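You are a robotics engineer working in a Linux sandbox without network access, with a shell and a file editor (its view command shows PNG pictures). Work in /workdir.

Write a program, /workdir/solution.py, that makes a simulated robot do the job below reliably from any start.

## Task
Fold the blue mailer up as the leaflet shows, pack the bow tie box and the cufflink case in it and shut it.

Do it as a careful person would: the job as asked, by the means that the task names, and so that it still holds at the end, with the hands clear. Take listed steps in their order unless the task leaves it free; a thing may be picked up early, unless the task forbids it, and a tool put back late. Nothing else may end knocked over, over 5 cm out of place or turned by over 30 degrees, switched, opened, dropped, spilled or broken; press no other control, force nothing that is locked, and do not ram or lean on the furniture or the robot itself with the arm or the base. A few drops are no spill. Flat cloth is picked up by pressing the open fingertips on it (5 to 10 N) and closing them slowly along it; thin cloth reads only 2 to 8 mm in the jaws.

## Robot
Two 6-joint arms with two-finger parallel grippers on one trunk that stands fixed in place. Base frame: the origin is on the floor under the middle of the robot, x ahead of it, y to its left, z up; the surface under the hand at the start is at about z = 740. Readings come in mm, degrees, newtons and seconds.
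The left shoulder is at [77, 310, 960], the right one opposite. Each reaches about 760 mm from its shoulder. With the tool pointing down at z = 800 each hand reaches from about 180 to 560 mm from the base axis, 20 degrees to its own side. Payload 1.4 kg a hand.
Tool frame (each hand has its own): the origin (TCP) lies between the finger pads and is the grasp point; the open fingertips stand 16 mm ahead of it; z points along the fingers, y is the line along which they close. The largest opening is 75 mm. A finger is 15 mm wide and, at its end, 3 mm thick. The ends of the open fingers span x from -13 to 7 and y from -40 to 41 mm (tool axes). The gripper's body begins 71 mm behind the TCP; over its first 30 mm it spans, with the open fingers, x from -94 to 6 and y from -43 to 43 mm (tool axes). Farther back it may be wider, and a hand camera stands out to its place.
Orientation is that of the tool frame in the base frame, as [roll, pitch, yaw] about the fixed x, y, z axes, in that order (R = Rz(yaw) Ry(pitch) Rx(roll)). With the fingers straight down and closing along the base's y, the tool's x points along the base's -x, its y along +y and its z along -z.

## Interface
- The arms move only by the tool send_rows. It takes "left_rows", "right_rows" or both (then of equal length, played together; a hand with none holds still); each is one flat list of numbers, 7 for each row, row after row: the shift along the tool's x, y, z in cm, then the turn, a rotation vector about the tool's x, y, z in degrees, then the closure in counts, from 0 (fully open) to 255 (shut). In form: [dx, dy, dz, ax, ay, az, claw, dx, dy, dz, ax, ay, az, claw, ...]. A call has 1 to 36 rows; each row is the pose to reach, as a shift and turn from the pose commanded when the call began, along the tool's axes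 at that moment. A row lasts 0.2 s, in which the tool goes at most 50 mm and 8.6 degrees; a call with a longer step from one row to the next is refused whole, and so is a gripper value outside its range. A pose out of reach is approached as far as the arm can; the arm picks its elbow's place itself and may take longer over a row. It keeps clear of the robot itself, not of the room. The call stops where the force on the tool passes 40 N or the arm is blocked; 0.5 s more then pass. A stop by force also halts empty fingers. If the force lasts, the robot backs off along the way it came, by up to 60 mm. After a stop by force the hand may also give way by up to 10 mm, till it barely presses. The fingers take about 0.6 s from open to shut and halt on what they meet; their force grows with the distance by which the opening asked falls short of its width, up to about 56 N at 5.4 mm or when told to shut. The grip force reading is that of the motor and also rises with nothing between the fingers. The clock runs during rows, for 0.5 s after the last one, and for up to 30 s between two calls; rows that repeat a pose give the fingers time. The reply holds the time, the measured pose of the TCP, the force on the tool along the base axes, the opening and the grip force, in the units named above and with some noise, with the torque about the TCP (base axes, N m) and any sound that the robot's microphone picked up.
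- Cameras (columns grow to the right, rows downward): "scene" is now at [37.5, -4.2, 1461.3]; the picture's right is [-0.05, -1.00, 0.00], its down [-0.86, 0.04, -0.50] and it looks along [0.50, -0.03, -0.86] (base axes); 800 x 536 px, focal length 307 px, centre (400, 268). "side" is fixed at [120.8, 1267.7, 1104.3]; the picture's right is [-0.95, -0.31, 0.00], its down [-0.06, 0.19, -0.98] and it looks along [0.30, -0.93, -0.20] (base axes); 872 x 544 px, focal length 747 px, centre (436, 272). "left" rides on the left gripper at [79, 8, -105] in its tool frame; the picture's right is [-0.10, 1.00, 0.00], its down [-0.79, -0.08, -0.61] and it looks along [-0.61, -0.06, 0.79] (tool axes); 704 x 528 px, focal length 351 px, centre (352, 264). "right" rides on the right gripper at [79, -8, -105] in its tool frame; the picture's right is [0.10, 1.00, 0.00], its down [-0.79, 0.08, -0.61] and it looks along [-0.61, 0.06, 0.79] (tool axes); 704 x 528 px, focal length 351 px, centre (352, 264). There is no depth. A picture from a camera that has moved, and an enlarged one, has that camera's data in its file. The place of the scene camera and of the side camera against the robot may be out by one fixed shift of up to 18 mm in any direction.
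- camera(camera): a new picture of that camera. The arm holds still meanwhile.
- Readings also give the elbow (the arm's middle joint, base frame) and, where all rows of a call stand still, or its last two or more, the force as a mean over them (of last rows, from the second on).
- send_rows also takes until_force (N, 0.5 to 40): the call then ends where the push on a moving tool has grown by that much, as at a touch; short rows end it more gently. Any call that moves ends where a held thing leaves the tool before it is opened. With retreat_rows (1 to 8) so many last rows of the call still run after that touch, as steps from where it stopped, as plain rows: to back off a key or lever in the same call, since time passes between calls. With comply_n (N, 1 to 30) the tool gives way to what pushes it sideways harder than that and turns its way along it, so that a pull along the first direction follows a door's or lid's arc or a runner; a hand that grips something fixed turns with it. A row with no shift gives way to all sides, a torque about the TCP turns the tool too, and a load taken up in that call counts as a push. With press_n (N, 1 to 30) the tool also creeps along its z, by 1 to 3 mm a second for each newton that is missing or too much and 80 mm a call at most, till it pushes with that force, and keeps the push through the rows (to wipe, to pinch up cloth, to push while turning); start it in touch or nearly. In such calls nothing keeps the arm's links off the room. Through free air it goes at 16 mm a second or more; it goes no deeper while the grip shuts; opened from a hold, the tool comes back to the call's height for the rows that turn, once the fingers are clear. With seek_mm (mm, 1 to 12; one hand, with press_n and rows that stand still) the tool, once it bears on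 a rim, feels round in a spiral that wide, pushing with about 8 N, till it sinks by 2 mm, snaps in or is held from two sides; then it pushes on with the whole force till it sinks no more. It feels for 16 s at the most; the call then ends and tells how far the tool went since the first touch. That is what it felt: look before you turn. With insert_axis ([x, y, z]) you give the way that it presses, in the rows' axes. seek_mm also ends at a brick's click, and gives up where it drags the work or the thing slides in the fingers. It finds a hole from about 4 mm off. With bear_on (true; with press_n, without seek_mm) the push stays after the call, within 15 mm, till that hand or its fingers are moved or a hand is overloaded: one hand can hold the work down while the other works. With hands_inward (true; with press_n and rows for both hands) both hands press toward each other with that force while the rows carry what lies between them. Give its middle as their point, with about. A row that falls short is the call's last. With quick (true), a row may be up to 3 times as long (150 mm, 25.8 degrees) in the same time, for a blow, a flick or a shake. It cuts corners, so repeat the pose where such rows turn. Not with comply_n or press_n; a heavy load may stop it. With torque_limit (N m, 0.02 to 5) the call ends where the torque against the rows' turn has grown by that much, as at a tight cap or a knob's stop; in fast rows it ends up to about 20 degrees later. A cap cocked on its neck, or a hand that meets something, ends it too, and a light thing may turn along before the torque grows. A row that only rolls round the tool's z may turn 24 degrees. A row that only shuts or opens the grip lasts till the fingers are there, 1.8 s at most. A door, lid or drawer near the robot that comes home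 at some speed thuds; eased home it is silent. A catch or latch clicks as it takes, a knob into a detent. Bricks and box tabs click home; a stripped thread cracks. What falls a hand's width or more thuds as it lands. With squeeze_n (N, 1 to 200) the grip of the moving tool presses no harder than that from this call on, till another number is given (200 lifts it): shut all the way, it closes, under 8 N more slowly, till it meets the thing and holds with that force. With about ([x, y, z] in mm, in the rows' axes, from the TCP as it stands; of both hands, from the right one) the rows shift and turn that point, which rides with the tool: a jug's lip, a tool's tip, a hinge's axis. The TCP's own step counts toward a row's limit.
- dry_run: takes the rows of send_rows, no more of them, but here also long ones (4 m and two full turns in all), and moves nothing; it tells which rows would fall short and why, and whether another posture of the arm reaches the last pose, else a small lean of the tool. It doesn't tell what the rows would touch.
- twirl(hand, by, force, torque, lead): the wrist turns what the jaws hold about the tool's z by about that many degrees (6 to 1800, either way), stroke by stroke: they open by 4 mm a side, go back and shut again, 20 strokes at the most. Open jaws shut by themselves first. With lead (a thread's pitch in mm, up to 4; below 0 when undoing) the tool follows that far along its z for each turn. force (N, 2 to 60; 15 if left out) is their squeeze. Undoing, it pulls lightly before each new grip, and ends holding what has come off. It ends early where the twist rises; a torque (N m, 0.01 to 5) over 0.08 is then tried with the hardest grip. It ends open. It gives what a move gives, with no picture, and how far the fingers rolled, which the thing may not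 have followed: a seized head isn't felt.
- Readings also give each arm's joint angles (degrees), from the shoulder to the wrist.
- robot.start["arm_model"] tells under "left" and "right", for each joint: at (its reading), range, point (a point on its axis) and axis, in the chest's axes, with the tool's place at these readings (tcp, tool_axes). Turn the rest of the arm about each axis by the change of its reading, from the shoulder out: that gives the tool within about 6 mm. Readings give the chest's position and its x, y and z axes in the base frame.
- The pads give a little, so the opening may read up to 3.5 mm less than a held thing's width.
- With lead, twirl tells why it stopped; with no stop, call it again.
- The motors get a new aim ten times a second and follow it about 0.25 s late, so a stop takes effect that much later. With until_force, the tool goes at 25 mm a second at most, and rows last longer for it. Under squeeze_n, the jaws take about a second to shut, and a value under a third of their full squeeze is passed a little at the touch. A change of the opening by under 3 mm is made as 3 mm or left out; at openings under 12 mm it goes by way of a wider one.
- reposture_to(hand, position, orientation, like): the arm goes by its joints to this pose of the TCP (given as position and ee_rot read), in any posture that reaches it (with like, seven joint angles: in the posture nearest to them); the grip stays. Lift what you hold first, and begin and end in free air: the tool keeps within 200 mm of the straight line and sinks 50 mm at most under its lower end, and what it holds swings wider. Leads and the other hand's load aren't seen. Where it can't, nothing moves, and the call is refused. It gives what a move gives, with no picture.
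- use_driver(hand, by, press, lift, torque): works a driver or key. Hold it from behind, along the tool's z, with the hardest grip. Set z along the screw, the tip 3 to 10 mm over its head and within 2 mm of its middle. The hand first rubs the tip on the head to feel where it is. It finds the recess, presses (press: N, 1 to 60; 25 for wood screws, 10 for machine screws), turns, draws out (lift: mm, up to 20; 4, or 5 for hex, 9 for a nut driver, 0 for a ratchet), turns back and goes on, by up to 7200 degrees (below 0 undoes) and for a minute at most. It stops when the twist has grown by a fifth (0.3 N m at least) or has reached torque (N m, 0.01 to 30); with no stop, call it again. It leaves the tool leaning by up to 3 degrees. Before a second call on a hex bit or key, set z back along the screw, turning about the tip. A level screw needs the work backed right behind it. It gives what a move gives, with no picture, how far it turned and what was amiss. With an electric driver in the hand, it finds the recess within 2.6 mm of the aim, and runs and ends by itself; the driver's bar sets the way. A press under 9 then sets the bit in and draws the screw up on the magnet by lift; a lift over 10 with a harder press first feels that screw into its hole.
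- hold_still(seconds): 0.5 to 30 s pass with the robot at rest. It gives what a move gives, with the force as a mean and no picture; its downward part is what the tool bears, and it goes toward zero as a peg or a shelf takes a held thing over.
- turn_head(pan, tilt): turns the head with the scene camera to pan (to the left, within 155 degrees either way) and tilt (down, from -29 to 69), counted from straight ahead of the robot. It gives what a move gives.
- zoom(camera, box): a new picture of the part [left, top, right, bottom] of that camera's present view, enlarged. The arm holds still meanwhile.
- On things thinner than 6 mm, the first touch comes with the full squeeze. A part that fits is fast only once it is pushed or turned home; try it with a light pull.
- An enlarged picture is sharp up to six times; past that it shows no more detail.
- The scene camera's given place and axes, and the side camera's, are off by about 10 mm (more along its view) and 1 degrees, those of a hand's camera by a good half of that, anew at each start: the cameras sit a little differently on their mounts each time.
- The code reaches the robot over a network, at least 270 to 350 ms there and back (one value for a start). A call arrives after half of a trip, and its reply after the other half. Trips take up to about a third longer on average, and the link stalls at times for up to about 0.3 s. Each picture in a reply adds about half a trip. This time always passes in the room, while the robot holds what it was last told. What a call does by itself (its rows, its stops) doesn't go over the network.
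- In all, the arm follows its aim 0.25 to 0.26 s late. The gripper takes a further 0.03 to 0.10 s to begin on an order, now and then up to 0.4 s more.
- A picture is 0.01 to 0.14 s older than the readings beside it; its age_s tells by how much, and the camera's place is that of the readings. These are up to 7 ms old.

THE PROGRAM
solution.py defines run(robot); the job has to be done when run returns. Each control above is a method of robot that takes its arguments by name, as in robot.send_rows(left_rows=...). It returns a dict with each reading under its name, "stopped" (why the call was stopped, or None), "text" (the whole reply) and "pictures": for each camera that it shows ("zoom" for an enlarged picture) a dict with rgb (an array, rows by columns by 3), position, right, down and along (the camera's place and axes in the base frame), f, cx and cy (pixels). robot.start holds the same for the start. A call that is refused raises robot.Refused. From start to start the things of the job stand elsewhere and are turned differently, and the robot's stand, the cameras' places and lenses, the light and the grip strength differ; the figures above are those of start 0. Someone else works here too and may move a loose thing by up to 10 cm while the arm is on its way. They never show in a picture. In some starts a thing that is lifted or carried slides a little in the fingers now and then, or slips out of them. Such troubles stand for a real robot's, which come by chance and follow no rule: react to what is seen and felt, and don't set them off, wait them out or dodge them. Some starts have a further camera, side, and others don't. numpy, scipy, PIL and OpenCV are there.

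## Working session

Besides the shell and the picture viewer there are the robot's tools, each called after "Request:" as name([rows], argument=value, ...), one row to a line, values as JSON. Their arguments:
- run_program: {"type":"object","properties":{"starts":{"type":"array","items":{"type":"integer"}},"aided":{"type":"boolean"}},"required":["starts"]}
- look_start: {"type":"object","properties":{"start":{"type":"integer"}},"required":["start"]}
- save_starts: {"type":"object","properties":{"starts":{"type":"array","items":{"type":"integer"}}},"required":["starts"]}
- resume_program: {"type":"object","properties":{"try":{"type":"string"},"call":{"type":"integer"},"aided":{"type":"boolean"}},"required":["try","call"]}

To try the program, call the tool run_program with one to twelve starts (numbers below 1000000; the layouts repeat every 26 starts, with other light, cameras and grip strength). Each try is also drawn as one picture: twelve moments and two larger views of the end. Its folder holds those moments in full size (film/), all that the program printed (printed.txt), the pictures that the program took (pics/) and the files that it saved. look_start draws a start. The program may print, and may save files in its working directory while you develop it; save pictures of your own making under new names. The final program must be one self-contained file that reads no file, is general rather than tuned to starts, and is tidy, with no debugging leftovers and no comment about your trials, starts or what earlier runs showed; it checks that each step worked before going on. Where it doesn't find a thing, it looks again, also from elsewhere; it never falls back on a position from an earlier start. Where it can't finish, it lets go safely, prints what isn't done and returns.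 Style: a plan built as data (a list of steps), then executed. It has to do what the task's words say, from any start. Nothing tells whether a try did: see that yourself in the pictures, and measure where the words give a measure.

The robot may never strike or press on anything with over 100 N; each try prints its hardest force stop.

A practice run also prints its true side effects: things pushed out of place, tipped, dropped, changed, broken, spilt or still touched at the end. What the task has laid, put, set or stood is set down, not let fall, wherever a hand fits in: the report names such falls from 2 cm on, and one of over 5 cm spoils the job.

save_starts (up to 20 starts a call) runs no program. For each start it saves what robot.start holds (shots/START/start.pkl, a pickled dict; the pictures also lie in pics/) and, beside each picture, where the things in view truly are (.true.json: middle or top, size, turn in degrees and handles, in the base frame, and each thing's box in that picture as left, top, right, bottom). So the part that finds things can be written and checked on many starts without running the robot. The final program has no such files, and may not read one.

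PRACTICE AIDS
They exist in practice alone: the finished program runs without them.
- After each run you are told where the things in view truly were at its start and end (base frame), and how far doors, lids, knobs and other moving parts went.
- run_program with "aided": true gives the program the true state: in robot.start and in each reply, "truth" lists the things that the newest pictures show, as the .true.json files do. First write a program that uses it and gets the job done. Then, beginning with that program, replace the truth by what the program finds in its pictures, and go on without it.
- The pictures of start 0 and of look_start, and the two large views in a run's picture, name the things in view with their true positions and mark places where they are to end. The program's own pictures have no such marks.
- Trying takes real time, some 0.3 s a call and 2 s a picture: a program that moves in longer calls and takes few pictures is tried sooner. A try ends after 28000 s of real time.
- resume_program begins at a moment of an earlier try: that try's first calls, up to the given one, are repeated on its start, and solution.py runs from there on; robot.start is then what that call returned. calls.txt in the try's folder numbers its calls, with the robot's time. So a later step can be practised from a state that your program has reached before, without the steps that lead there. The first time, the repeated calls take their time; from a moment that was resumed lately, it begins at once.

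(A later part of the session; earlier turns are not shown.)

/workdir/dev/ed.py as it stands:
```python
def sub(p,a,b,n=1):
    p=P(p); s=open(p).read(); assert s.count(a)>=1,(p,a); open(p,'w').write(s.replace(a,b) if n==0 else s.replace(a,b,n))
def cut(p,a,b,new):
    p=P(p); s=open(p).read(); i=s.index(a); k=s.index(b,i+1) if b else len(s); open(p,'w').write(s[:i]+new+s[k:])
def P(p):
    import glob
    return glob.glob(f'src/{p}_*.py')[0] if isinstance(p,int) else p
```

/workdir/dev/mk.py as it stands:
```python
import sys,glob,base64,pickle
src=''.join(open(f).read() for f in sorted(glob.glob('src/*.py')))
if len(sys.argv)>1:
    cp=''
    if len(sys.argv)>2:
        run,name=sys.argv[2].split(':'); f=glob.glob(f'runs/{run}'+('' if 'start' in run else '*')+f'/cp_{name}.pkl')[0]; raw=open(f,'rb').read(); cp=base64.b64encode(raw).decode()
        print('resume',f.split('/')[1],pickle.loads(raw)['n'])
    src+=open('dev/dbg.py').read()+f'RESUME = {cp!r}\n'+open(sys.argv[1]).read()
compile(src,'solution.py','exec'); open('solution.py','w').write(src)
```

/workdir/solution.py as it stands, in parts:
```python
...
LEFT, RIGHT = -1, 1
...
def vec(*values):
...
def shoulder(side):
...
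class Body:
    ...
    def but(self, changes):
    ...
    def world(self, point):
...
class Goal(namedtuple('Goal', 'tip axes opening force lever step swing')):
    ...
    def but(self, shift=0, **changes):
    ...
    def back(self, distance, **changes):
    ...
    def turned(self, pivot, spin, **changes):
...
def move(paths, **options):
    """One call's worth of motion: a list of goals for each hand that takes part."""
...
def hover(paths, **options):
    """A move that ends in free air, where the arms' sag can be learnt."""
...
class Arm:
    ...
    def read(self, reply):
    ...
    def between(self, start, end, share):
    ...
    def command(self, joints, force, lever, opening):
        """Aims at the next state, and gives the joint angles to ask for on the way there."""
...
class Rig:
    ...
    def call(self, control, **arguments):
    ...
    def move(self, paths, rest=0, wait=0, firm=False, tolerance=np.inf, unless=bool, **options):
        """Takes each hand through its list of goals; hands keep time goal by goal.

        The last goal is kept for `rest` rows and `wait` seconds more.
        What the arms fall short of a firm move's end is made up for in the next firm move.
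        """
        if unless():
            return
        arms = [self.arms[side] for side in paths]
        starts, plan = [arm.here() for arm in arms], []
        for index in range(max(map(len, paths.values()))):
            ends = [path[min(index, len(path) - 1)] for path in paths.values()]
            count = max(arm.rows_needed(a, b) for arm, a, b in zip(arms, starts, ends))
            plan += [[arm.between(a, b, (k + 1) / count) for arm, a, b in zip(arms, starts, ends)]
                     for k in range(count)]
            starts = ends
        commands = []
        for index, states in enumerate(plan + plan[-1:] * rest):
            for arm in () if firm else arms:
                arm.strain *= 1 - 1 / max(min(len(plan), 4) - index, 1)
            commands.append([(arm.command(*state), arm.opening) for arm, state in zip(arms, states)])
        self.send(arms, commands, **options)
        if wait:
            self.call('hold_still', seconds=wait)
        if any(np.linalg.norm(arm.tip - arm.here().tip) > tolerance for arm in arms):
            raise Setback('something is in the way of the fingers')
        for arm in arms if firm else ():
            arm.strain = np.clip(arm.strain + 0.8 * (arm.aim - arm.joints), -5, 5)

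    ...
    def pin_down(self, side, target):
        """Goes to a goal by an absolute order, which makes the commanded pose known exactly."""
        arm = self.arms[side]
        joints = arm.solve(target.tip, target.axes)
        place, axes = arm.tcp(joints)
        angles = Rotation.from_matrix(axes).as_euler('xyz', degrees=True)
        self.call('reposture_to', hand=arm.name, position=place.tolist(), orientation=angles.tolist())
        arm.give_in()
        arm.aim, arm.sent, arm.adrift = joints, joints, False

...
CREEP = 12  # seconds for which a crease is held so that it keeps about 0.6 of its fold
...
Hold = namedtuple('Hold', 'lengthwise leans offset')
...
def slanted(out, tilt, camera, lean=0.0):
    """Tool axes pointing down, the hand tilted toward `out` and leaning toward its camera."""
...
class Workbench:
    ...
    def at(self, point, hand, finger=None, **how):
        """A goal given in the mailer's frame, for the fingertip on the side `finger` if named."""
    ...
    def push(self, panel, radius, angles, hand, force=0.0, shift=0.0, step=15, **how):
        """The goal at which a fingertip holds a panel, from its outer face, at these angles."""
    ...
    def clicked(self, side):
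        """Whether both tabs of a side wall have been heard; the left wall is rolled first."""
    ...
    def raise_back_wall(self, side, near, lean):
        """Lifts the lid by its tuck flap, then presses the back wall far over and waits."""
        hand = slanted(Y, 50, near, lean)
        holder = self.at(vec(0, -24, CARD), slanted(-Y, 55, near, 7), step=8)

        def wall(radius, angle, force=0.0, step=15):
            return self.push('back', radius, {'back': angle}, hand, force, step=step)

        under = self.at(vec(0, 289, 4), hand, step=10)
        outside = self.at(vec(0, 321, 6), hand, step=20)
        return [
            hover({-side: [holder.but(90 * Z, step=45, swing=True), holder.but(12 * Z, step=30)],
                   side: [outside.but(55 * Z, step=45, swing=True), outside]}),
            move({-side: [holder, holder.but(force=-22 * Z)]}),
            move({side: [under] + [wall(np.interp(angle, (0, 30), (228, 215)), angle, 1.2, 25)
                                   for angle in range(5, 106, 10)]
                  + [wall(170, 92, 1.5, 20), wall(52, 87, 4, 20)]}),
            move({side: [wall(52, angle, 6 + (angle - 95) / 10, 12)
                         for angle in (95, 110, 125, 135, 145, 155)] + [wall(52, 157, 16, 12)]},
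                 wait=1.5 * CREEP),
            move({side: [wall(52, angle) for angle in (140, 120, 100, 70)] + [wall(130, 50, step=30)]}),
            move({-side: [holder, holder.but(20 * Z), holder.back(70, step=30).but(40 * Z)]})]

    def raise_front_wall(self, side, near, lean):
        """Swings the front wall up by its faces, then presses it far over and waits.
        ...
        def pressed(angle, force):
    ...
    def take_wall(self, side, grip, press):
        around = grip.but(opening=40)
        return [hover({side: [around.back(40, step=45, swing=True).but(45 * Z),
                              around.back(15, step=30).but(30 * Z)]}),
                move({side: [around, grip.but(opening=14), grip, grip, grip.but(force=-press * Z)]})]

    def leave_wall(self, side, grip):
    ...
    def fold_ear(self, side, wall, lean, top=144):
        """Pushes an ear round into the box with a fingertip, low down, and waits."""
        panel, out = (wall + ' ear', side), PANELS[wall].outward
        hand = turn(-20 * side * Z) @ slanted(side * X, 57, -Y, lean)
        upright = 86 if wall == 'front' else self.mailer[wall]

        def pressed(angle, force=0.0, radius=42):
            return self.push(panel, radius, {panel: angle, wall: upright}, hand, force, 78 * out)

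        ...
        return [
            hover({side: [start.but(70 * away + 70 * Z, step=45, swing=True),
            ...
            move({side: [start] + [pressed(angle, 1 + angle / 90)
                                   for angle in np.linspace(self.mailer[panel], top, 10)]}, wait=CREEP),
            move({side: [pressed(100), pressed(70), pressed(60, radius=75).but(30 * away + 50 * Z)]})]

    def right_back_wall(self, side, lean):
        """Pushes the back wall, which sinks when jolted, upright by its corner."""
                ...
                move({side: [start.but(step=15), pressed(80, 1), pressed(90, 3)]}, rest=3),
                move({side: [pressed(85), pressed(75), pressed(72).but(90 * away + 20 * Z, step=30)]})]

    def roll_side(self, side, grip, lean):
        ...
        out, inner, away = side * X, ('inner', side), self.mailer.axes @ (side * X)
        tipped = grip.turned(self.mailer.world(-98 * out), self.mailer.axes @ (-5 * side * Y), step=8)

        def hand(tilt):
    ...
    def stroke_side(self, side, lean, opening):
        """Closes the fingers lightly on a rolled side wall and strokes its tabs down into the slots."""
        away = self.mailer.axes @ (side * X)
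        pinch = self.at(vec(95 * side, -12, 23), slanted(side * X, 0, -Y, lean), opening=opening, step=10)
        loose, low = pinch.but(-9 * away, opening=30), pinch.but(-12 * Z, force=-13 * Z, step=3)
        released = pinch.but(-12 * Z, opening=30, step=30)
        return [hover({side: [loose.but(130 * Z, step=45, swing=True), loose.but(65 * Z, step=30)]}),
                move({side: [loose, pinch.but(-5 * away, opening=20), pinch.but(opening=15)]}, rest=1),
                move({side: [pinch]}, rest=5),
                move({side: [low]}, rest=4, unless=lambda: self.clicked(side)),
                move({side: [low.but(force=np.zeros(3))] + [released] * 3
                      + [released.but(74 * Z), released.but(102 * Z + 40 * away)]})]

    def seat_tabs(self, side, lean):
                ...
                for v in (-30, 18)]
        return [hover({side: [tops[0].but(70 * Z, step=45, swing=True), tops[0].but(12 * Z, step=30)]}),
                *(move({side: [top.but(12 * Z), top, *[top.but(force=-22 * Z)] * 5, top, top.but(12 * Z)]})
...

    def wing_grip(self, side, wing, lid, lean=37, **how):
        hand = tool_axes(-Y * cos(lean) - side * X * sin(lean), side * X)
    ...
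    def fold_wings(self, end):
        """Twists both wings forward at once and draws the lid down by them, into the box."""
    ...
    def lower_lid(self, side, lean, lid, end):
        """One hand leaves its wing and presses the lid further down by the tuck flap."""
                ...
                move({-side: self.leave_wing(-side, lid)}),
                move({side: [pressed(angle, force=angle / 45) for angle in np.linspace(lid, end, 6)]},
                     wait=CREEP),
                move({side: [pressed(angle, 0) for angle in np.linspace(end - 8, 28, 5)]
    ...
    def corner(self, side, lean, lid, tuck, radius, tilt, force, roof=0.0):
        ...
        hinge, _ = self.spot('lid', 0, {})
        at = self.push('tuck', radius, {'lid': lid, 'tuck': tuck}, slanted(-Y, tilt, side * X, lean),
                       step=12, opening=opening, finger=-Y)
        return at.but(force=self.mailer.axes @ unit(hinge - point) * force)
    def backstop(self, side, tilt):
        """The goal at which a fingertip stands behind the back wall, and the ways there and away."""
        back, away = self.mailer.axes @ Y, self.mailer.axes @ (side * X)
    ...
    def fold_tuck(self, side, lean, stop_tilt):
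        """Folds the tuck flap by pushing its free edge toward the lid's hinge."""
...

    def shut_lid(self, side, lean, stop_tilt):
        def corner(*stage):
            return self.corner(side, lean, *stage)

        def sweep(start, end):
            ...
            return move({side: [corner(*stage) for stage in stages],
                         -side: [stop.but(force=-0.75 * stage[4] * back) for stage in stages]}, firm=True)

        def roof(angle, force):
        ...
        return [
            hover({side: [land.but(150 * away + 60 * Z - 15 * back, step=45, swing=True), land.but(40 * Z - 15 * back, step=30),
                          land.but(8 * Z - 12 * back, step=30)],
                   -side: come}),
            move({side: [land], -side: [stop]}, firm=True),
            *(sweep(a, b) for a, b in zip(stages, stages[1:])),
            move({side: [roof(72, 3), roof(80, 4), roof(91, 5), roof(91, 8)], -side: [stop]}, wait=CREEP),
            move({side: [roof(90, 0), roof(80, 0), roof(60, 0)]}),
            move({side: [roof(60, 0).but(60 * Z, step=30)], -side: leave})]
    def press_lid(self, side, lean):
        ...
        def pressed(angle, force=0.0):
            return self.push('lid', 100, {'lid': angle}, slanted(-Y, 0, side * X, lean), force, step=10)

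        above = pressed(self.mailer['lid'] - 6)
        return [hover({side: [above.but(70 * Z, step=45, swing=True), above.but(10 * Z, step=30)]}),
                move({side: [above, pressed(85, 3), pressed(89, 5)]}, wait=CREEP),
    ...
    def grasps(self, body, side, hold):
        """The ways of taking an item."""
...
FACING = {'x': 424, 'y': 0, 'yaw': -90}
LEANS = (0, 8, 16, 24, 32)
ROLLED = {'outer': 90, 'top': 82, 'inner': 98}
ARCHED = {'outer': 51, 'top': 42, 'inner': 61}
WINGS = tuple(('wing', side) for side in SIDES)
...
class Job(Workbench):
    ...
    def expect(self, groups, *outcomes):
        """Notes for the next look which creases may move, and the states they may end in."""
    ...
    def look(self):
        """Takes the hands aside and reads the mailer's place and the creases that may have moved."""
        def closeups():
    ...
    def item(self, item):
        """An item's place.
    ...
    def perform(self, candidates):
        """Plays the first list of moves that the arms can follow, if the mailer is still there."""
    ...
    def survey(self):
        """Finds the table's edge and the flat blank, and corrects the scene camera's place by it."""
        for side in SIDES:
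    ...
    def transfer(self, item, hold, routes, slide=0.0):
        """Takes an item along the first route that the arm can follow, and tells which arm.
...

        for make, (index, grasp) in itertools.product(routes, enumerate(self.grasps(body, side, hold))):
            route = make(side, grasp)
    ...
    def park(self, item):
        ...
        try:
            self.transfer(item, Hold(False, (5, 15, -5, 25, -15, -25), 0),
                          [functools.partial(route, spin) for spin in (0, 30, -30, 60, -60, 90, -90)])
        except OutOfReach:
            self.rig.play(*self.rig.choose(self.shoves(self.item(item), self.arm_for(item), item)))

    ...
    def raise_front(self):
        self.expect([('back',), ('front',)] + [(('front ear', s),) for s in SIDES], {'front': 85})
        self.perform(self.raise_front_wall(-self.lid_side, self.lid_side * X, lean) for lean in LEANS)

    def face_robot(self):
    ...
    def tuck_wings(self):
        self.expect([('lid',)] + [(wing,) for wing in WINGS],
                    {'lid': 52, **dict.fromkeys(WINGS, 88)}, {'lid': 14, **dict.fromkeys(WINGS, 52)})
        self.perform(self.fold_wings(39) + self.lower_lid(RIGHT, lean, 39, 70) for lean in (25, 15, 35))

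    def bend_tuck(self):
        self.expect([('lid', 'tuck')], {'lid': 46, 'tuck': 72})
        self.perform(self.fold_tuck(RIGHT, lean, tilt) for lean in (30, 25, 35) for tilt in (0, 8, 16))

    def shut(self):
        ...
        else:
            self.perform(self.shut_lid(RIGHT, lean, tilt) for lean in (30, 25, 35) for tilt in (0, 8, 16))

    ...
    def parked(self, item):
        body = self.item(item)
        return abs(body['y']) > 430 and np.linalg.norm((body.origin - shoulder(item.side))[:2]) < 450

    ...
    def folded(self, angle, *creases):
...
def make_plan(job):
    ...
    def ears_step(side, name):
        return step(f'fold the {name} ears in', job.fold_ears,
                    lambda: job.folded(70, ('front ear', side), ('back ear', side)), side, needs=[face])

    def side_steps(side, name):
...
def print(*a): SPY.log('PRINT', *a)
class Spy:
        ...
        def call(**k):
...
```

```bash
cd /workdir; awk 'length>100 {print FILENAME":"FNR": "length}' src/*.py | tr '\n' ' '; cat src/2_vision.py; sed -n 185,200p src/5_job.py
```

```text
src/3_motion.py:186: 101 src/3_motion.py:263: 102 src/4_moves.py:162: 104 src/4_moves.py:205: 101 src/4_moves.py:244: 104 src/4_moves.py:245: 102 src/4_moves.py:258: 103 src/4_moves.py:267: 102 src/4_moves.py:310: 104 src/4_moves.py:312: 106 src/4_moves.py:315: 101 src/4_moves.py:316: 103 src/4_moves.py:326: 104 src/4_moves.py:327: 107 src/4_moves.py:366: 102 src/4_moves.py:382: 101 src/4_moves.py:387: 101 src/4_moves.py:431: 106 src/4_moves.py:445: 128 src/4_moves.py:450: 106 src/4_moves.py:457: 104 src/5_job.py:45: 101 src/5_job.py:151: 101 src/5_job.py:223: 104 src/5_job.py:257: 102 src/5_job.py:319: 102 src/5_job.py:372: 101 src/5_job.py:373: 104 src/5_job.py:377: 103 src/5_job.py:384: 106 src/5_job.py:390: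 101 src/5_job.py:431: 104 

# ---------------------------------------------------------------- pictures

Camera = namedtuple('Camera', 'place axes')
Edges = namedtuple('Edges', 'points tangents outward')


def camera_of(picture):
    axes = np.column_stack([picture[key] for key in ('right', 'down', 'along')])
    return Camera(np.array(picture['position'], float), Rotation.from_matrix(axes).as_matrix())


def nudged(camera, change, pivot=None):
    """The camera shifted by change[:3] and turned by change[3:] about the pivot."""
    pivot = camera.place if pivot is None else pivot
    spin = turn(change[3:])
    return Camera(pivot + spin @ (camera.place - pivot) + change[:3], spin @ camera.axes)


class View:
    """A picture with the camera that took it, and its colour maps.

    Blue that shows beyond x = `horizon` on the table may be the leaflet's.
    """

    def __init__(self, picture, camera=None, horizon=np.inf):
        self.horizon = horizon
        self.rgb = np.asarray(picture['rgb'])
        self.camera = camera or camera_of(picture)
        self.focal = picture['f']
        self.centre = vec(picture['cx'], picture['cy']) - 0.5
        self.size = np.array(self.rgb.shape[1::-1])
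        red, green, blue = cv2.split(cv2.GaussianBlur(self.rgb.astype(np.float32), (0, 0), 0.8))
        total = red + green + blue + 30
        self.blue, self.red = (blue - red) / total, (red - green) / total
        self.light = np.log(total)

    def card(self):
        """Which of every third pixel show the mailer's blue."""
        rows, columns = np.mgrid[:self.size[1]:3, :self.size[0]:3]
        pixels = (np.stack([columns, rows], -1) - self.centre) / self.focal
        rays = np.pad(pixels, ((0, 0), (0, 0), (0, 1)), constant_values=1) @ self.camera.axes.T
        x, _, z = self.camera.place
        near = rays[..., 0] * (z - TABLE) < (self.horizon - x) * np.maximum(-rays[..., 2], 1e-3)
        return near & (self.blue[::3, ::3] > 0.15)

    def project(self, points, camera=None):
        camera = camera or self.camera
        local = (points - camera.place) @ camera.axes
        return self.centre + self.focal * local[..., :2] / np.maximum(local[..., 2:], 1)

    def scale(self, point):
        """Pixels for each mm at a point."""
        return self.focal / np.linalg.norm(point - self.camera.place)

    def shows(self, pixels):
        return np.all((pixels > 3) & (pixels < self.size - 4), axis=-1)

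    @staticmethod
    def sample(image, pixels, mode='nearest'):
        return map_coordinates(image, [pixels[..., 1], pixels[..., 0]], order=1, mode=mode)

    def from_above(self, image, xs, ys, height):
        """One of the maps, resampled on a level grid: rows along x, columns along y."""
        x, y = np.meshgrid(xs, ys, indexing='ij')
        grid = np.stack([x, y, np.full_like(x, TABLE + height)], -1)
        return self.sample(image, self.project(grid), 'constant').astype(np.float32)

    def normals(self, edges, camera=None):
        """Where edge points fall in the picture, and their outward normals there."""
        pixels = self.project(edges.points, camera)
        tangents = unit(self.project(edges.points + edges.tangents, camera) - pixels)
        normals = tangents[:, ::-1] * vec(1, -1)
        outward = self.project(edges.points + edges.outward, camera) - pixels
        return pixels, normals * np.where(np.sum(normals * outward, 1) < 0, -1, 1)[:, None]

    def match(self, edges, reach, contrast, camera=None):
        """Searches across each edge point for the picture's edge.

        Returns the pixels found, the normals, and which points have found one.
        """
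        pixels, normals = self.normals(edges, camera)
        steps = np.arange(-reach - 1, reach + 1.1, 0.5)
        line = pixels[:, None] + steps[:, None] * normals[:, None]

        def drop(image):
            values = self.sample(image, line)
            return values[:, :-4] - values[:, 4:]

        strength, steps = contrast(self, drop), steps[2:-2]
        best = np.argmax(strength * np.exp(-0.7 * (steps / reach) ** 2), 1)
        best = np.clip(best, 1, len(steps) - 2)
        before, peak, after = (strength[np.arange(len(best)), best + k] for k in (-1, 0, 1))
        fine = 0.25 * (before - after) / np.minimum(before - 2 * peak + after, -1e-6)
        found = pixels + (steps[best] + np.clip(fine, -0.5, 0.5))[:, None] * normals
        return found, normals, (peak > 1) & self.shows(pixels)


def blue_ends(view, drop):
    """Edge contrast (1 is just enough) where blue card gives way to something else."""
    return drop(view.blue) / 0.05


def outline_points(outline, spacing):
    """Points round a counter-clockwise outline, with their tangents and outward normals."""
    rows = []
    for a, b in zip(outline, np.roll(outline, -1, 0)):
        count, (du, dv) = int(np.linalg.norm(b - a) / spacing), unit(b - a)
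        rows += [(*(a + (b - a) * (k + 0.5) / count), 0, du, dv, 0, dv, -du, 0)
                 for k in range(count)]
    return Edges(*np.split(np.array(rows), 3, axis=1))


def within(outline, points, margin=0.0):
    """Which points lie in a convex, counter-clockwise outline."""
    inward = unit(np.roll(outline, -1, 0) - outline)[:, ::-1] * vec(-1, 1)
    return np.all(points[:, :2] @ inward.T - np.sum(outline * inward, 1) > -margin, axis=1)


def blank_outline():
    """The rim of the flat blank's upper face."""
    parts = [outline_points(panel.outline, 4) for panel in PANELS.values()]
    points, tangents, outward = (np.vstack(column) for column in zip(*parts))
    free = np.linalg.norm(points - vec(0, -126, 0), axis=1) > 14
    for panel in PANELS.values():
        free &= ~within(panel.outline, points + 6 * outward, 1)
    return Edges(points[free] + CARD * Z, tangents[free], outward[free])


BLANK = blank_outline()


def placed(edges, body):
    return Edges(body.world(edges.points), edges.tangents @ body.axes.T,
                 edges.outward @ body.axes.T)


def find_table_edge(view):
    """The x of the table's wooden near edge; a hidden edge lies under the robot."""
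    xs, ys = np.arange(190., 400, 2), np.arange(-450., 450, 5)
    wood = (view.from_above(view.blue, xs, ys, 0) < -0.09) & \
           (view.from_above(view.red, xs, ys, 0) > 0.04)
    rows = xs[wood.mean(1) > 0.3]
    return rows.max() if len(rows) else 150.0


def silhouette(view, mailer, cell, half):
    """The patch of table that the mailer hides from a view, on a grid round its origin."""
    shape, eye = np.zeros((2 * half + 1, 2 * half + 1), np.float32), view.camera.place
    for rays in (corners - eye for corners in mailer.corners()):
        ground = eye + rays * (TABLE + CARD - eye[2]) / rays[:, 2:] - mailer.origin
        cv2.fillConvexPoly(shape, np.round(ground[:, 1::-1] / cell + half).astype(np.int32), 1)
    return shape


def search_mailer(view, mailer, spins):
    """The mailer's rough place, by matching its shape all over the table at several turns."""
    cell, half = 4.0, 90
    xs, ys = np.arange(-150, 1150, cell), np.arange(-760, 760, cell)
    blue = (view.from_above(view.blue, xs, ys, CARD) > 0.1).astype(np.float32)
    fits = []
    for spin in spins:
        turned = mailer.but({'yaw': wrap(mailer['yaw'] + spin)})
        shape = silhouette(view, turned, cell, half)
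        rim = cv2.dilate(shape, np.ones((9, 9))) - shape
        score = cv2.matchTemplate(blue, (shape - rim) / shape.sum(), cv2.TM_CCORR)
        _, top, _, (column, row) = cv2.minMaxLoc(score)
        fits.append((top, turned.but({'x': xs[row + half], 'y': ys[column + half]})))
    top, found = max(fits, key=lambda fit: fit[0])
    if top < 0.55:
        raise Setback('the mailer is not in view')
    return found


def fit_rigid(view, body, edges, contrast, reaches):
    """A rigid thing's exact place, and which of its edge points the picture bears out."""
    x = start = vec(*(body[key] for key in PLACE))
    for reach in reaches:
        found, normals, ok = view.match(placed(edges, body), reach, contrast)

        def residuals(values):
            points = body.but(zip(PLACE, values)).world(edges.points[ok])
            return np.sum((view.project(points) - found[ok]) * normals[ok], 1)

        x = solve(residuals, x, start, vec(30, 30, 15), max(reach / 4, 0.8))
        body = body.but(zip(PLACE, x))
    ok[ok] = np.abs(residuals(x)) < reaches[-1] / 2
    return body, ok


def panel_rims():
    """Each panel's rim in the flat blank, without the thumb notch, and which points are cut."""
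    rims = {}
    for name, panel in PANELS.items():
        rim = outline_points(panel.outline, 5)
        kept = np.linalg.norm(rim.points - vec(0, -126, 0), axis=1) > 14
        cut = ~np.any([within(other.outline, rim.points + 0.5 * rim.outward, 0.1)
                       for other in PANELS.values()], 0)
        rims[name] = Edges(*(column[kept] for column in rim)), cut[kept]
    return rims


RIMS = panel_rims()
CUT = np.concatenate([cut for _, cut in RIMS.values()])
OWNER = np.concatenate([np.full(len(cut), k) for k, (_, cut) in enumerate(RIMS.values())])


def mailer_rim(mailer, eye):
    """The rims of those faces of all panels that are turned toward the eye."""
    parts = []
    for name, (axes, origin) in mailer.frames().items():
        points, tangents, outward = RIMS[name][0]
        face = CARD * Z * ((eye - origin) @ axes[:, 2] > CARD / 2)
        parts.append((origin + (points + face) @ axes.T, tangents @ axes.T, outward @ axes.T))
    return Edges(*(np.vstack(column) for column in zip(*parts)))


def card_on_rays(mailer, eye, points, owner=-1):
    """Whether card other than its own lies before each point, and whether any lies behind it."""
    before, behind = np.zeros((2, len(points)), bool)
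    for k, (name, (axes, origin)) in enumerate(mailer.frames().items()):
        start, rays = (eye - origin) @ axes, (points - eye) @ axes
        share = (CARD / 2 - start[2]) / np.where(np.abs(rays[:, 2]) < 1e-6, 1e-6, rays[:, 2])
        hit = within(PANELS[name].outline, start + share[:, None] * rays, 1) & (owner != k)
        before |= hit & (share < 0.997)
        behind |= hit & (share >= 0.997)
    return before, behind


def hangs_on(name, creases):
    return name is not None and (name in creases or hangs_on(PANELS[name].parent, creases))


def match_rim(view, mailer, reach, unsure=()):
    """Which rim points should show in the view, and what `View.match` finds for them.

    Panels that hang on unsure creases are left out, and so are points that fall on each other.
    """
    eye = view.camera.place
    rim = mailer_rim(mailer, eye)
    pixels = view.project(rim.points)
    before, behind = card_on_rays(mailer, eye, rim.points + 3 * rim.outward, OWNER)
    sure = np.array([not hangs_on(name, unsure) for name in PANELS])[OWNER]
    shown = view.shows(pixels) & ~before & (rim.points[:, 0] > STAND)
    used = np.flatnonzero(sure & shown & (CUT | ~behind))
    cells = np.round(pixels[used] / (6 * view.scale(mailer.origin))) @ vec(1, 1000)
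    used = used[np.unique(cells, return_index=True)[1]]
    on_blue = behind & (np.sum(rim.outward * unit(eye - rim.points), 1) < 0.3)

    def contrast(view, drop):
        shading = on_blue[used, None] * np.abs(drop(view.light)) / 0.08
        return np.maximum(blue_ends(view, drop), shading)

    return used, *view.match(Edges(*(column[used] for column in rim)), reach, contrast)


def stray_card(view, shapes, margin):
    """The area of blue, in square mm, that shows outside these mailers' outlines and a margin."""
    covered, scale = np.zeros(view.card.shape, np.uint8), view.scale(shapes[0].origin) / 3
    for corners in itertools.chain(*(mailer.corners() for mailer in shapes)):
        cv2.fillConvexPoly(covered, np.round(view.project(corners) / 3).astype(np.int32), 1)
    covered = cv2.dilate(covered, np.ones((1 + 2 * round(margin * scale),) * 2))
    return np.sum(view.card & (covered == 0)) / scale ** 2


def rim_score(view, mailer, reach):
    """How well the view bears the rim out: a sum to choose by, and a share to judge by."""
    used, found, _, ok = match_rim(view, mailer, reach)
    expected = view.project(mailer_rim(mailer, view.camera.place).points[used])
    merit = ok * np.exp(-0.5 * np.sum((found - expected) ** 2, 1) / reach ** 2)
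    return np.sum(merit - 0.5) - stray_card(view, [mailer], 3) / 60, np.sum(ok) / max(len(ok), 60)


def fit_mailer(view, mailer, keys, reaches, unsure=()):
    """Refines the given parts of the mailer's state."""
    eye = view.camera.place
    x = start = vec(*(mailer[key] for key in keys))
    sigma = vec(*(30 if key in ('x', 'y') else 15 if key == 'yaw' else 1.5 for key in keys))
    for reach in reaches:
        used, found, normals, ok = match_rim(view, mailer, reach, unsure)

        def residuals(values):
            points = mailer_rim(mailer.but(zip(keys, values)), eye).points[used]
            return np.sum((view.project(points) - found) * normals, 1)[ok]

        x = solve(residuals, x, start, sigma, max(reach / 4, 0.8), 2)
        mailer = mailer.but(zip(keys, x))
    return mailer


def scan_creases(view, mailer, group):
    """The best angles for a group of creases: first over their whole swing, then near by."""
    def ranked(seeds, spacing, count, reach):
        tries = []
        for seed in seeds:
            grids = [np.unique(np.clip(seed[key] + spacing * np.arange(-count, count + 1),
                                       *SWING[key])) for key in group]
            tries += [seed.but(zip(group, angles)) for angles in itertools.product(*grids)]
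        return sorted(tries, key=lambda guess: surprise(guess) - rim_score(view, guess, reach)[0])

    def surprise(guess):
        return sum(min(abs(guess[key] - mailer[key]), 20) for key in group) / 6

    step = 1 + 2 * len(group)
    return ranked([mailer] + ranked([mailer], step, 45, 2 + step)[:3], step / 3, 3, 3)[0]


def read_mailer(view, guesses, groups):
    """The mailer's state with some creases read anew, and the share of its rim that shows."""
    creases = sum(groups, ())

    def settle(mailer):
        mailer = fit_mailer(view, mailer, PLACE, (30, 20, 12, 8, 5), creases)
        for group in groups:
            mailer = scan_creases(view, mailer, group)
        mailer = fit_mailer(view, mailer, PLACE + creases, (6, 4, 3))
        return *rim_score(view, mailer, max(2, 2 * view.scale(mailer.origin))), mailer

    fits = [settle(guess) for guess in guesses]
    if max(fits, key=lambda fit: fit[0])[1] < 0.8:
        for guess in guesses:
            with contextlib.suppress(Setback):
                fits.append(settle(search_mailer(view, guess, range(-60, 61, 4))))
    _, share, mailer = max(fits, key=lambda fit: fit[0])
    return mailer, share


def red_ends(view, drop):
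    return drop(view.red) / 0.05


def cream_ends(view, drop):
    return drop(view.light) / 0.08 - drop(view.blue) / 0.04


Item = namedtuple('Item', 'name size foot contrast red_area side')
BOW_TIE = Item('bow tie box', (110, 50, 19), 1, cream_ends, (120, 1500), LEFT)
CUFFLINKS = Item('cufflink case', (65, 44.5, 21.5), 3, red_ends, (1300, 7000), RIGHT)
ITEMS = (BOW_TIE, CUFFLINKS)


def footprint(item):
    return np.array([[1, -1], [1, 1], [-1, 1], [-1, -1]]) * item.size[:2] / 2


def red_patches(view, item, near_edge):
    """The middles of the red patches on the table that could belong to the item."""
    cell = 2.0
    xs, ys = np.arange(near_edge - 10, near_edge + 540, cell), np.arange(-680, 680, cell)
    red, blue = (view.from_above(image, xs, ys, item.size[2]) for image in (view.red, view.blue))
    mask = ((red > 0.09) & (red > -0.65 * blue)).astype(np.uint8)
    mask = cv2.morphologyEx(mask, cv2.MORPH_CLOSE, np.ones((5, 5)))
    _, _, stats, middles = cv2.connectedComponentsWithStats(mask)
    return [vec(xs[0] + cell * row, ys[0] + cell * column, TABLE + item.size[2])
            for area, (column, row) in zip(stats[1:, cv2.CC_STAT_AREA] * cell ** 2, middles[1:])
            if item.red_area[0] < area < item.red_area[1]]


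def fit_item(view, item, near, mailer):
    """The item's place near a point, and how well the picture bears it out.

    A side that faces the camera shows by its upper or its lower edge, as the light falls.
    """
    points, tangents, outward = outline_points(footprint(item), 3)
    straight = np.linalg.norm(points[:, None, :2] - footprint(item), axis=2).min(1) > 6
    eye, twice = view.camera.place, np.tile(np.arange(len(points)), 2)

    def fitted(place, *reaches):
        body = Body(zip(PLACE, place))
        facing = np.sum(outward * (body.local(eye) - points), 1) > 0
        heights = np.where([facing & False, facing], item.foot, item.size[2] - 1).ravel()
        rims = points[twice] + (heights[:, None] + mailer.floor_under(near)) * Z
        hidden, _ = card_on_rays(mailer, eye, body.world(rims + 3 * outward[twice]))
        shown = straight[twice] & ~hidden
        if shown.mean() < 0.3:
            return 0, body, 0
        index = twice[shown]
        body, ok = fit_rigid(view, body, Edges(rims[shown], tangents[index], outward[index]),
                             item.contrast, view.scale(near) * vec(*reaches))
        borne_out, due = len(set(index[ok])), len(set(index))
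        return borne_out - due / 2, body, borne_out / due

    def best(fits):
        return max(fits, key=lambda fit: fit[0])[1:]

    rough, _ = best(fitted((*near[:2], yaw), 14, 8, 4, 3) for yaw in range(0, 180, 15))
    return best(fitted(vec(*(rough[key] for key in PLACE)) + change, 4, 4, 3, 2.5, 2.5)
                for change in itertools.product((0, -6, 6), repeat=3))


Sighting = namedtuple('Sighting', 'view camera points found normals')


def sight_blank(view, mailer, camera, pivot, reaches):
    """Pairs the blank's rim with its pixels in a view whose camera is only roughly known."""
    edges, change = placed(BLANK, mailer), np.zeros(6)
    for reach in reaches:
        found, normals, ok = view.match(edges, reach, blue_ends, nudged(camera, change, pivot))

        def residuals(values):
            pixels = view.project(edges.points, nudged(camera, values, pivot))
            return np.sum((pixels - found) * normals, 1)[ok]

        change = solve(residuals, change, 0, vec(15, 15, 15, 4, 4, 4), max(reach / 4, 0.7), 4)
    ok[ok] = np.abs(residuals(change)) < 1.2
    return Sighting(view, nudged(camera, change, pivot), BLANK.points[ok], found[ok], normals[ok])


def find_fingertips(views, expected):
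    """The pixels of the open fingers' apexes, dark against the brightest background seen."""
    backdrop = np.max([view.rgb[..., 2] for view in views], 0).astype(np.float32)
    backdrop = cv2.GaussianBlur(backdrop, (0, 0), 0.8)
    apexes = []
    for column, row in np.round(expected).astype(int):
        left, top = column - 45, row - 40
        patch = cv2.resize(backdrop[top:top + 90, left:left + 90], None, fx=4, fy=4)
        level = (np.percentile(patch[240:], 10) + np.percentile(patch[:60], 10)) / 2
        _, labels, stats, _ = cv2.connectedComponentsWithStats((patch < level).astype(np.uint8))
        rows, columns = np.nonzero(labels == 1 + np.argmax(stats[1:, cv2.CC_STAT_AREA]))
        apex = vec(columns[rows < rows.min() + 10].mean(), rows.min())
        apexes.append((apex + 0.5) / 4 - 0.5 + (left, top))
    return np.array(apexes)


# ---------------------------------------------------------------- calibration

FINGER_APEXES = np.array([[5, -38.5, 0], [5, 38.5, 0]])


class Kinematics:
    """One arm with its errors: joint zeros, the base's place and the hand camera's mount."""

    SPREAD = vec(1.5, 0.7, 0.7, 3, 2, 4, 15, 15, 4, 0.4, 0.4, 0.4, 6, 5, 6, 0.6, 0.6, 0.6)

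    def __init__(self, side, errors=np.zeros(18)):
        self.side = side
        self.zeros, self.shift, self.tilt = errors[:6], errors[6:9], turn(errors[9:12])
        self.mount_error = errors[12:]

    def pose(self, joints):
        tip, axes, _ = forward(self.side, joints + self.zeros)
        base = shoulder(self.side)
        return base + self.shift + self.tilt @ (tip - base), self.tilt @ axes

    def joints(self, tip, axes):
        base = shoulder(self.side)
        joints = inverse(self.side, base + (tip - base - self.shift) @ self.tilt,
                         self.tilt.T @ axes)
        return None if joints is None else joints - self.zeros

    def camera(self, joints, mount):
        tip, axes = self.pose(joints)
        mount = nudged(mount, self.mount_error)
        return Camera(tip + axes @ mount.place, axes @ mount.axes)


Snapshot = namedtuple('Snapshot', 'view joints mount')


def calibrate_arm(side, snapshots, mailer):
    """An arm's errors from its hand camera's pictures of the flat blank and the open fingers."""
    first = snapshots[0]
    apexes = find_fingertips([shot.view for shot in snapshots],
                             first.view.project(FINGER_APEXES, first.mount))
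    errors = np.zeros(18)
    for reaches in ((40, 30, 20, 14, 8, 5, 4), (30, 15, 8, 4), (8, 4, 3)):
        arm = Kinematics(side, errors)
        sightings = [sight_blank(shot.view, mailer, arm.camera(shot.joints, shot.mount),
                                 arm.pose(shot.joints)[0], reaches) for shot in snapshots]

        def misses(values):
            arm = Kinematics(side, values)
            return [np.sum((seen.view.project(mailer.world(seen.points),
                                              arm.camera(shot.joints, shot.mount))
                            - seen.found) * seen.normals, 1)
                    for shot, seen in zip(snapshots, sightings)]

        def residuals(values):
            fingers = first.view.project(FINGER_APEXES, nudged(first.mount, values[12:])) - apexes
            return np.concatenate(misses(values) + [fingers.ravel()] * 150)

        for scale in (40, 15, 6):
            errors = solve(residuals, errors, 0, Kinematics.SPREAD, scale)
    good = sum(len(miss) > 50 and np.median(np.abs(miss)) < 2.5 for miss in misses(errors))
    if good < 4:
        raise Setback('the hand camera pictures do not agree with each other')
    return Kinematics(side, errors)
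        if np.abs(self.mailer.world(BLANK.points) - before.world(BLANK.points)).max() > 2:
            raise Setback('the mailer was moved while it served as a target')
        self.arms[side].model = calibrate_arm(side, snapshots, self.mailer)
        self.calibrated.add(side)
        if len(self.calibrated) == len(SIDES):
            self.anchor()

    def anchor(self):
        """Shifts the scene camera's frame, in which the arms were checked, onto the robot's own."""
        drift = np.mean([arm.model.shift for arm in self.arms.values()], 0) * vec(1, 1, 0)
        for arm in self.arms.values():
            arm.model.shift = arm.model.shift - drift
        view = self.rig.overview
        view.camera = view.camera._replace(place=view.camera.place - drift)
        view.horizon -= drift[0]
        self.edge -= drift[0]
```

```bash
cd /workdir && cp -r src src_067 && python3 - <<'E'
exec(open('dev/ed.py').read())
sub(3,'''            plan += [[arm.between(a, b, (k + 1) / count) for arm, a, b in zip(arms, starts, ends)]''','''            plan += [[arm.between(a, b, (k + 1) / count) for arm, a, b in zip(arms, starts, ends)]''')
sub(3,'''            commands.append([(arm.command(*state), arm.opening) for arm, state in zip(arms, states)])''','''            commands.append([(arm.command(*state), arm.opening)
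                             for arm, state in zip(arms, states)])''')
sub(3,'''        self.call('reposture_to', hand=arm.name, position=place.tolist(), orientation=angles.tolist())''','''        self.call('reposture_to', hand=arm.name, position=place.tolist(),
                  orientation=angles.tolist())''')
sub(4,'''            move({side: [wall(52, angle) for angle in (140, 120, 100, 70)] + [wall(130, 50, step=30)]}),''','''            move({side: [wall(52, angle) for angle in (140, 120, 100, 70)]
                  + [wall(130, 50, step=30)]}),''')
sub(4,'''                move({side: [around, grip.but(opening=14), grip, grip, grip.but(force=-press * Z)]})]''','''                move({side: [around, grip.but(opening=14), grip, grip,
                             grip.but(force=-press * Z)]})]''')
sub(4,'''                                   for angle in np.linspace(self.mailer[panel], top, 10)]}, wait=CREEP),
            move({side: [pressed(100), pressed(70), pressed(60, radius=75).but(30 * away + 50 * Z)]})]''','''                                   for angle in np.linspace(self.mailer[panel], top, 10)]},
                 wait=CREEP),
            move({side: [pressed(100), pressed(70),
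                         pressed(60, radius=75).but(30 * away + 50 * Z)]})]''')
sub(4,'''                move({side: [pressed(85), pressed(75), pressed(72).but(90 * away + 20 * Z, step=30)]})]''','''                move({side: [pressed(85), pressed(75),
                             pressed(72).but(90 * away + 20 * Z, step=30)]})]''')
sub(4,'''        tipped = grip.turned(self.mailer.world(-98 * out), self.mailer.axes @ (-5 * side * Y), step=8)''','''        tipped = grip.turned(self.mailer.world(-98 * out), self.mailer.axes @ (-5 * side * Y),
                             step=8)''')
sub(4,'''        """Closes the fingers lightly on a rolled side wall and strokes its tabs down into the slots."""''','''        """Closes the fingers lightly on a rolled side wall and strokes its tabs into the slots."""''')
sub(4,'''        pinch = self.at(vec(95 * side, -12, 23), slanted(side * X, 0, -Y, lean), opening=opening, step=10)''','''        pinch = self.at(vec(95 * side, -12, 23), slanted(side * X, 0, -Y, lean), opening=opening,
                        step=10)''')
sub(4,'''        return [hover({side: [loose.but(130 * Z, step=45, swing=True), loose.but(65 * Z, step=30)]}),
                move({side: [loose, pinch.but(-5 * away, opening=20), pinch.but(opening=15)]}, rest=1),
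                move({side: [pinch]}, rest=5),
                move({side: [low]}, rest=4, unless=lambda: self.clicked(side)),
                move({side: [low.but(force=np.zeros(3))] + [released] * 3
                      + [released.but(74 * Z), released.but(102 * Z + 40 * away)]})]''','''        return [
            hover({side: [loose.but(130 * Z, step=45, swing=True), loose.but(65 * Z, step=30)]}),
            move({side: [loose, pinch.but(-5 * away, opening=20), pinch.but(opening=15)]}, rest=1),
            move({side: [pinch]}, rest=5),
            move({side: [low]}, rest=4, unless=lambda: self.clicked(side)),
            move({side: [low.but(force=np.zeros(3))] + [released] * 3
                  + [released.but(74 * Z), released.but(102 * Z + 40 * away)]})]''')
cut(4,'''        return [hover({side: [tops[0].but(70 * Z''','''    def wing_grip''','''        return [
            hover({side: [tops[0].but(70 * Z, step=45, swing=True), tops[0].but(12 * Z, step=30)]}),
            *(move({side: [top.but(12 * Z), top, *[top.but(force=-22 * Z)] * 5, top,
                           top.but(12 * Z)]}) for top in tops),
            move({side: [tops[0].but(60 * Z, step=30)]})]

''')
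sub(4,'''                move({side: [pressed(angle, force=angle / 45) for angle in np.linspace(lid, end, 6)]},
                     wait=CREEP),''','''                move({side: [pressed(angle, force=angle / 45)
                             for angle in np.linspace(lid, end, 6)]}, wait=CREEP),''')
sub(4,'''        at = self.push('tuck', radius, {'lid': lid, 'tuck': tuck}, slanted(-Y, tilt, side * X, lean),
                       step=12, opening=opening, finger=-Y)''','''        at = self.push('tuck', radius, {'lid': lid, 'tuck': tuck},
                       slanted(-Y, tilt, side * X, lean), step=12, opening=opening, finger=-Y)''')
sub(4,'''        """The goal at which a fingertip stands behind the back wall, and the ways there and away."""''','''        """The goal at which a fingertip stands behind the back wall, and the way there and back."""''')
sub(4,'''    def shut_lid(self, side, lean, stop_tilt):
''','''    def shut_lid(self, side, lean, stop_tilt):
        """Guides the tuck flap in behind the front wall and presses the lid down."""
''')
sub(4,'''                         -side: [stop.but(force=-0.75 * stage[4] * back) for stage in stages]}, firm=True)''','''                         -side: [stop.but(force=-0.75 * stage[4] * back) for stage in stages]},
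                        firm=True)''')
sub(4,'''            hover({side: [land.but(150 * away + 60 * Z - 15 * back, step=45, swing=True), land.but(40 * Z - 15 * back, step=30),
                          land.but(8 * Z - 12 * back, step=30)],''','''            hover({side: [land.but(150 * away + 60 * Z - 15 * back, step=45, swing=True),
                          land.but(40 * Z - 15 * back, step=30),
                          land.but(8 * Z - 12 * back, step=30)],''')
sub(4,'''            move({side: [roof(72, 3), roof(80, 4), roof(91, 5), roof(91, 8)], -side: [stop]}, wait=CREEP),''','''            move({side: [roof(72, 3), roof(80, 4), roof(91, 5), roof(91, 8)], -side: [stop]},
                 wait=CREEP),''')
sub(4,'''            return self.push('lid', 100, {'lid': angle}, slanted(-Y, 0, side * X, lean), force, step=10)''','''            return self.push('lid', 100, {'lid': angle}, slanted(-Y, 0, side * X, lean), force,
                             step=10)''')
sub(4,'''        return [hover({side: [above.but(70 * Z, step=45, swing=True), above.but(10 * Z, step=30)]}),''','''        return [hover({side: [above.but(70 * Z, step=45, swing=True), above.but(10 * Z, step=30)]}),''')
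sub(5,'''"""Takes the hands aside and reads the mailer's place and the creases that may have moved."""''','''"""Takes the hands aside and reads the mailer's place and the creases that are in doubt."""''')
sub(5,'''"""Finds the table's edge and the flat blank, and corrects the scene camera's place by it."""''','''"""Finds the table's edge and the flat blank, and corrects the scene camera by it."""''')
sub(5,'''"""Shifts the scene camera's frame, in which the arms were checked, onto the robot's own."""''','''"""Shifts the scene camera's frame, in which the arms were checked, onto the robot's."""''')
sub(5,'''        for make, (index, grasp) in itertools.product(routes, enumerate(self.grasps(body, side, hold))):''','''        ways = itertools.product(routes, enumerate(self.grasps(body, side, hold)))
        for make, (index, grasp) in ways:''')
sub(5,'''        try:
            self.transfer(item, Hold(False, (5, 15, -5, 25, -15, -25), 0),
                          [functools.partial(route, spin) for spin in (0, 30, -30, 60, -60, 90, -90)])
''','''        routes = [functools.partial(route, spin) for spin in (0, 30, -30, 60, -60, 90, -90)]
        try:
            self.transfer(item, Hold(False, (5, 15, -5, 25, -15, -25), 0), routes)
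''')
sub(5,'''        self.perform(self.raise_front_wall(-self.lid_side, self.lid_side * X, lean) for lean in LEANS)''','''        self.perform(self.raise_front_wall(-self.lid_side, self.lid_side * X, lean)
                     for lean in LEANS)''')
sub(5,'''        self.expect([('lid',)] + [(wing,) for wing in WINGS],
                    {'lid': 52, **dict.fromkeys(WINGS, 88)}, {'lid': 14, **dict.fromkeys(WINGS, 52)})
        self.perform(self.fold_wings(39) + self.lower_lid(RIGHT, lean, 39, 70) for lean in (25, 15, 35))''','''        self.expect([('lid',)] + [(wing,) for wing in WINGS],
                    {'lid': 52, **dict.fromkeys(WINGS, 88)},
                    {'lid': 14, **dict.fromkeys(WINGS, 52)})
        self.perform(self.fold_wings(39) + self.lower_lid(RIGHT, lean, 39, 70)
                     for lean in (25, 15, 35))''')
sub(5,'''        self.perform(self.fold_tuck(RIGHT, lean, tilt) for lean in (30, 25, 35) for tilt in (0, 8, 16))''','''        self.perform(self.fold_tuck(RIGHT, *slant) for slant in LID_SLANTS)''')
sub(5,'''            self.perform(self.shut_lid(RIGHT, lean, tilt) for lean in (30, 25, 35) for tilt in (0, 8, 16))''','''            self.perform(self.shut_lid(RIGHT, *slant) for slant in LID_SLANTS)''')
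sub(5,'''LEANS = (0, 8, 16, 24, 32)
''','''LEANS = (0, 8, 16, 24, 32)
LID_SLANTS = tuple(itertools.product((30, 25, 35), (0, 8, 16)))  # of the working and stopping hand
''')
sub(5,'''        return abs(body['y']) > 430 and np.linalg.norm((body.origin - shoulder(item.side))[:2]) < 450''','''        reach = np.linalg.norm((body.origin - shoulder(item.side))[:2])
        return abs(body['y']) > 430 and reach < 450''')
sub(5,'''                    lambda: job.folded(70, ('front ear', side), ('back ear', side)), side, needs=[face])''','''                    lambda: job.folded(70, ('front ear', side), ('back ear', side)), side,
                    needs=[face])''')
E
awk 'length>100 {print FILENAME":"FNR": "$0}' src/*.py; python3 dev/mk.py; python3 -m pyflakes solution.py 2>&1 | head; python3 - <<'E'
import re,ast
s=open('/workdir/solution.py').read()
t=ast.parse(s)
names=[n.name for n in ast.walk(t) if isinstance(n,(ast.FunctionDef,ast.ClassDef))]+[x.id for n in t.body if isinstance(n,ast.Assign) for tt in n.targets for x in ast.walk(tt) if isinstance(x,ast.Name)]
print([n for n in set(names) if len(re.findall(r'\b'+n+r'\b',s))<2])
E
```

```text
python3.13: No module named pyflakes
['__getitem__', 'run']
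```

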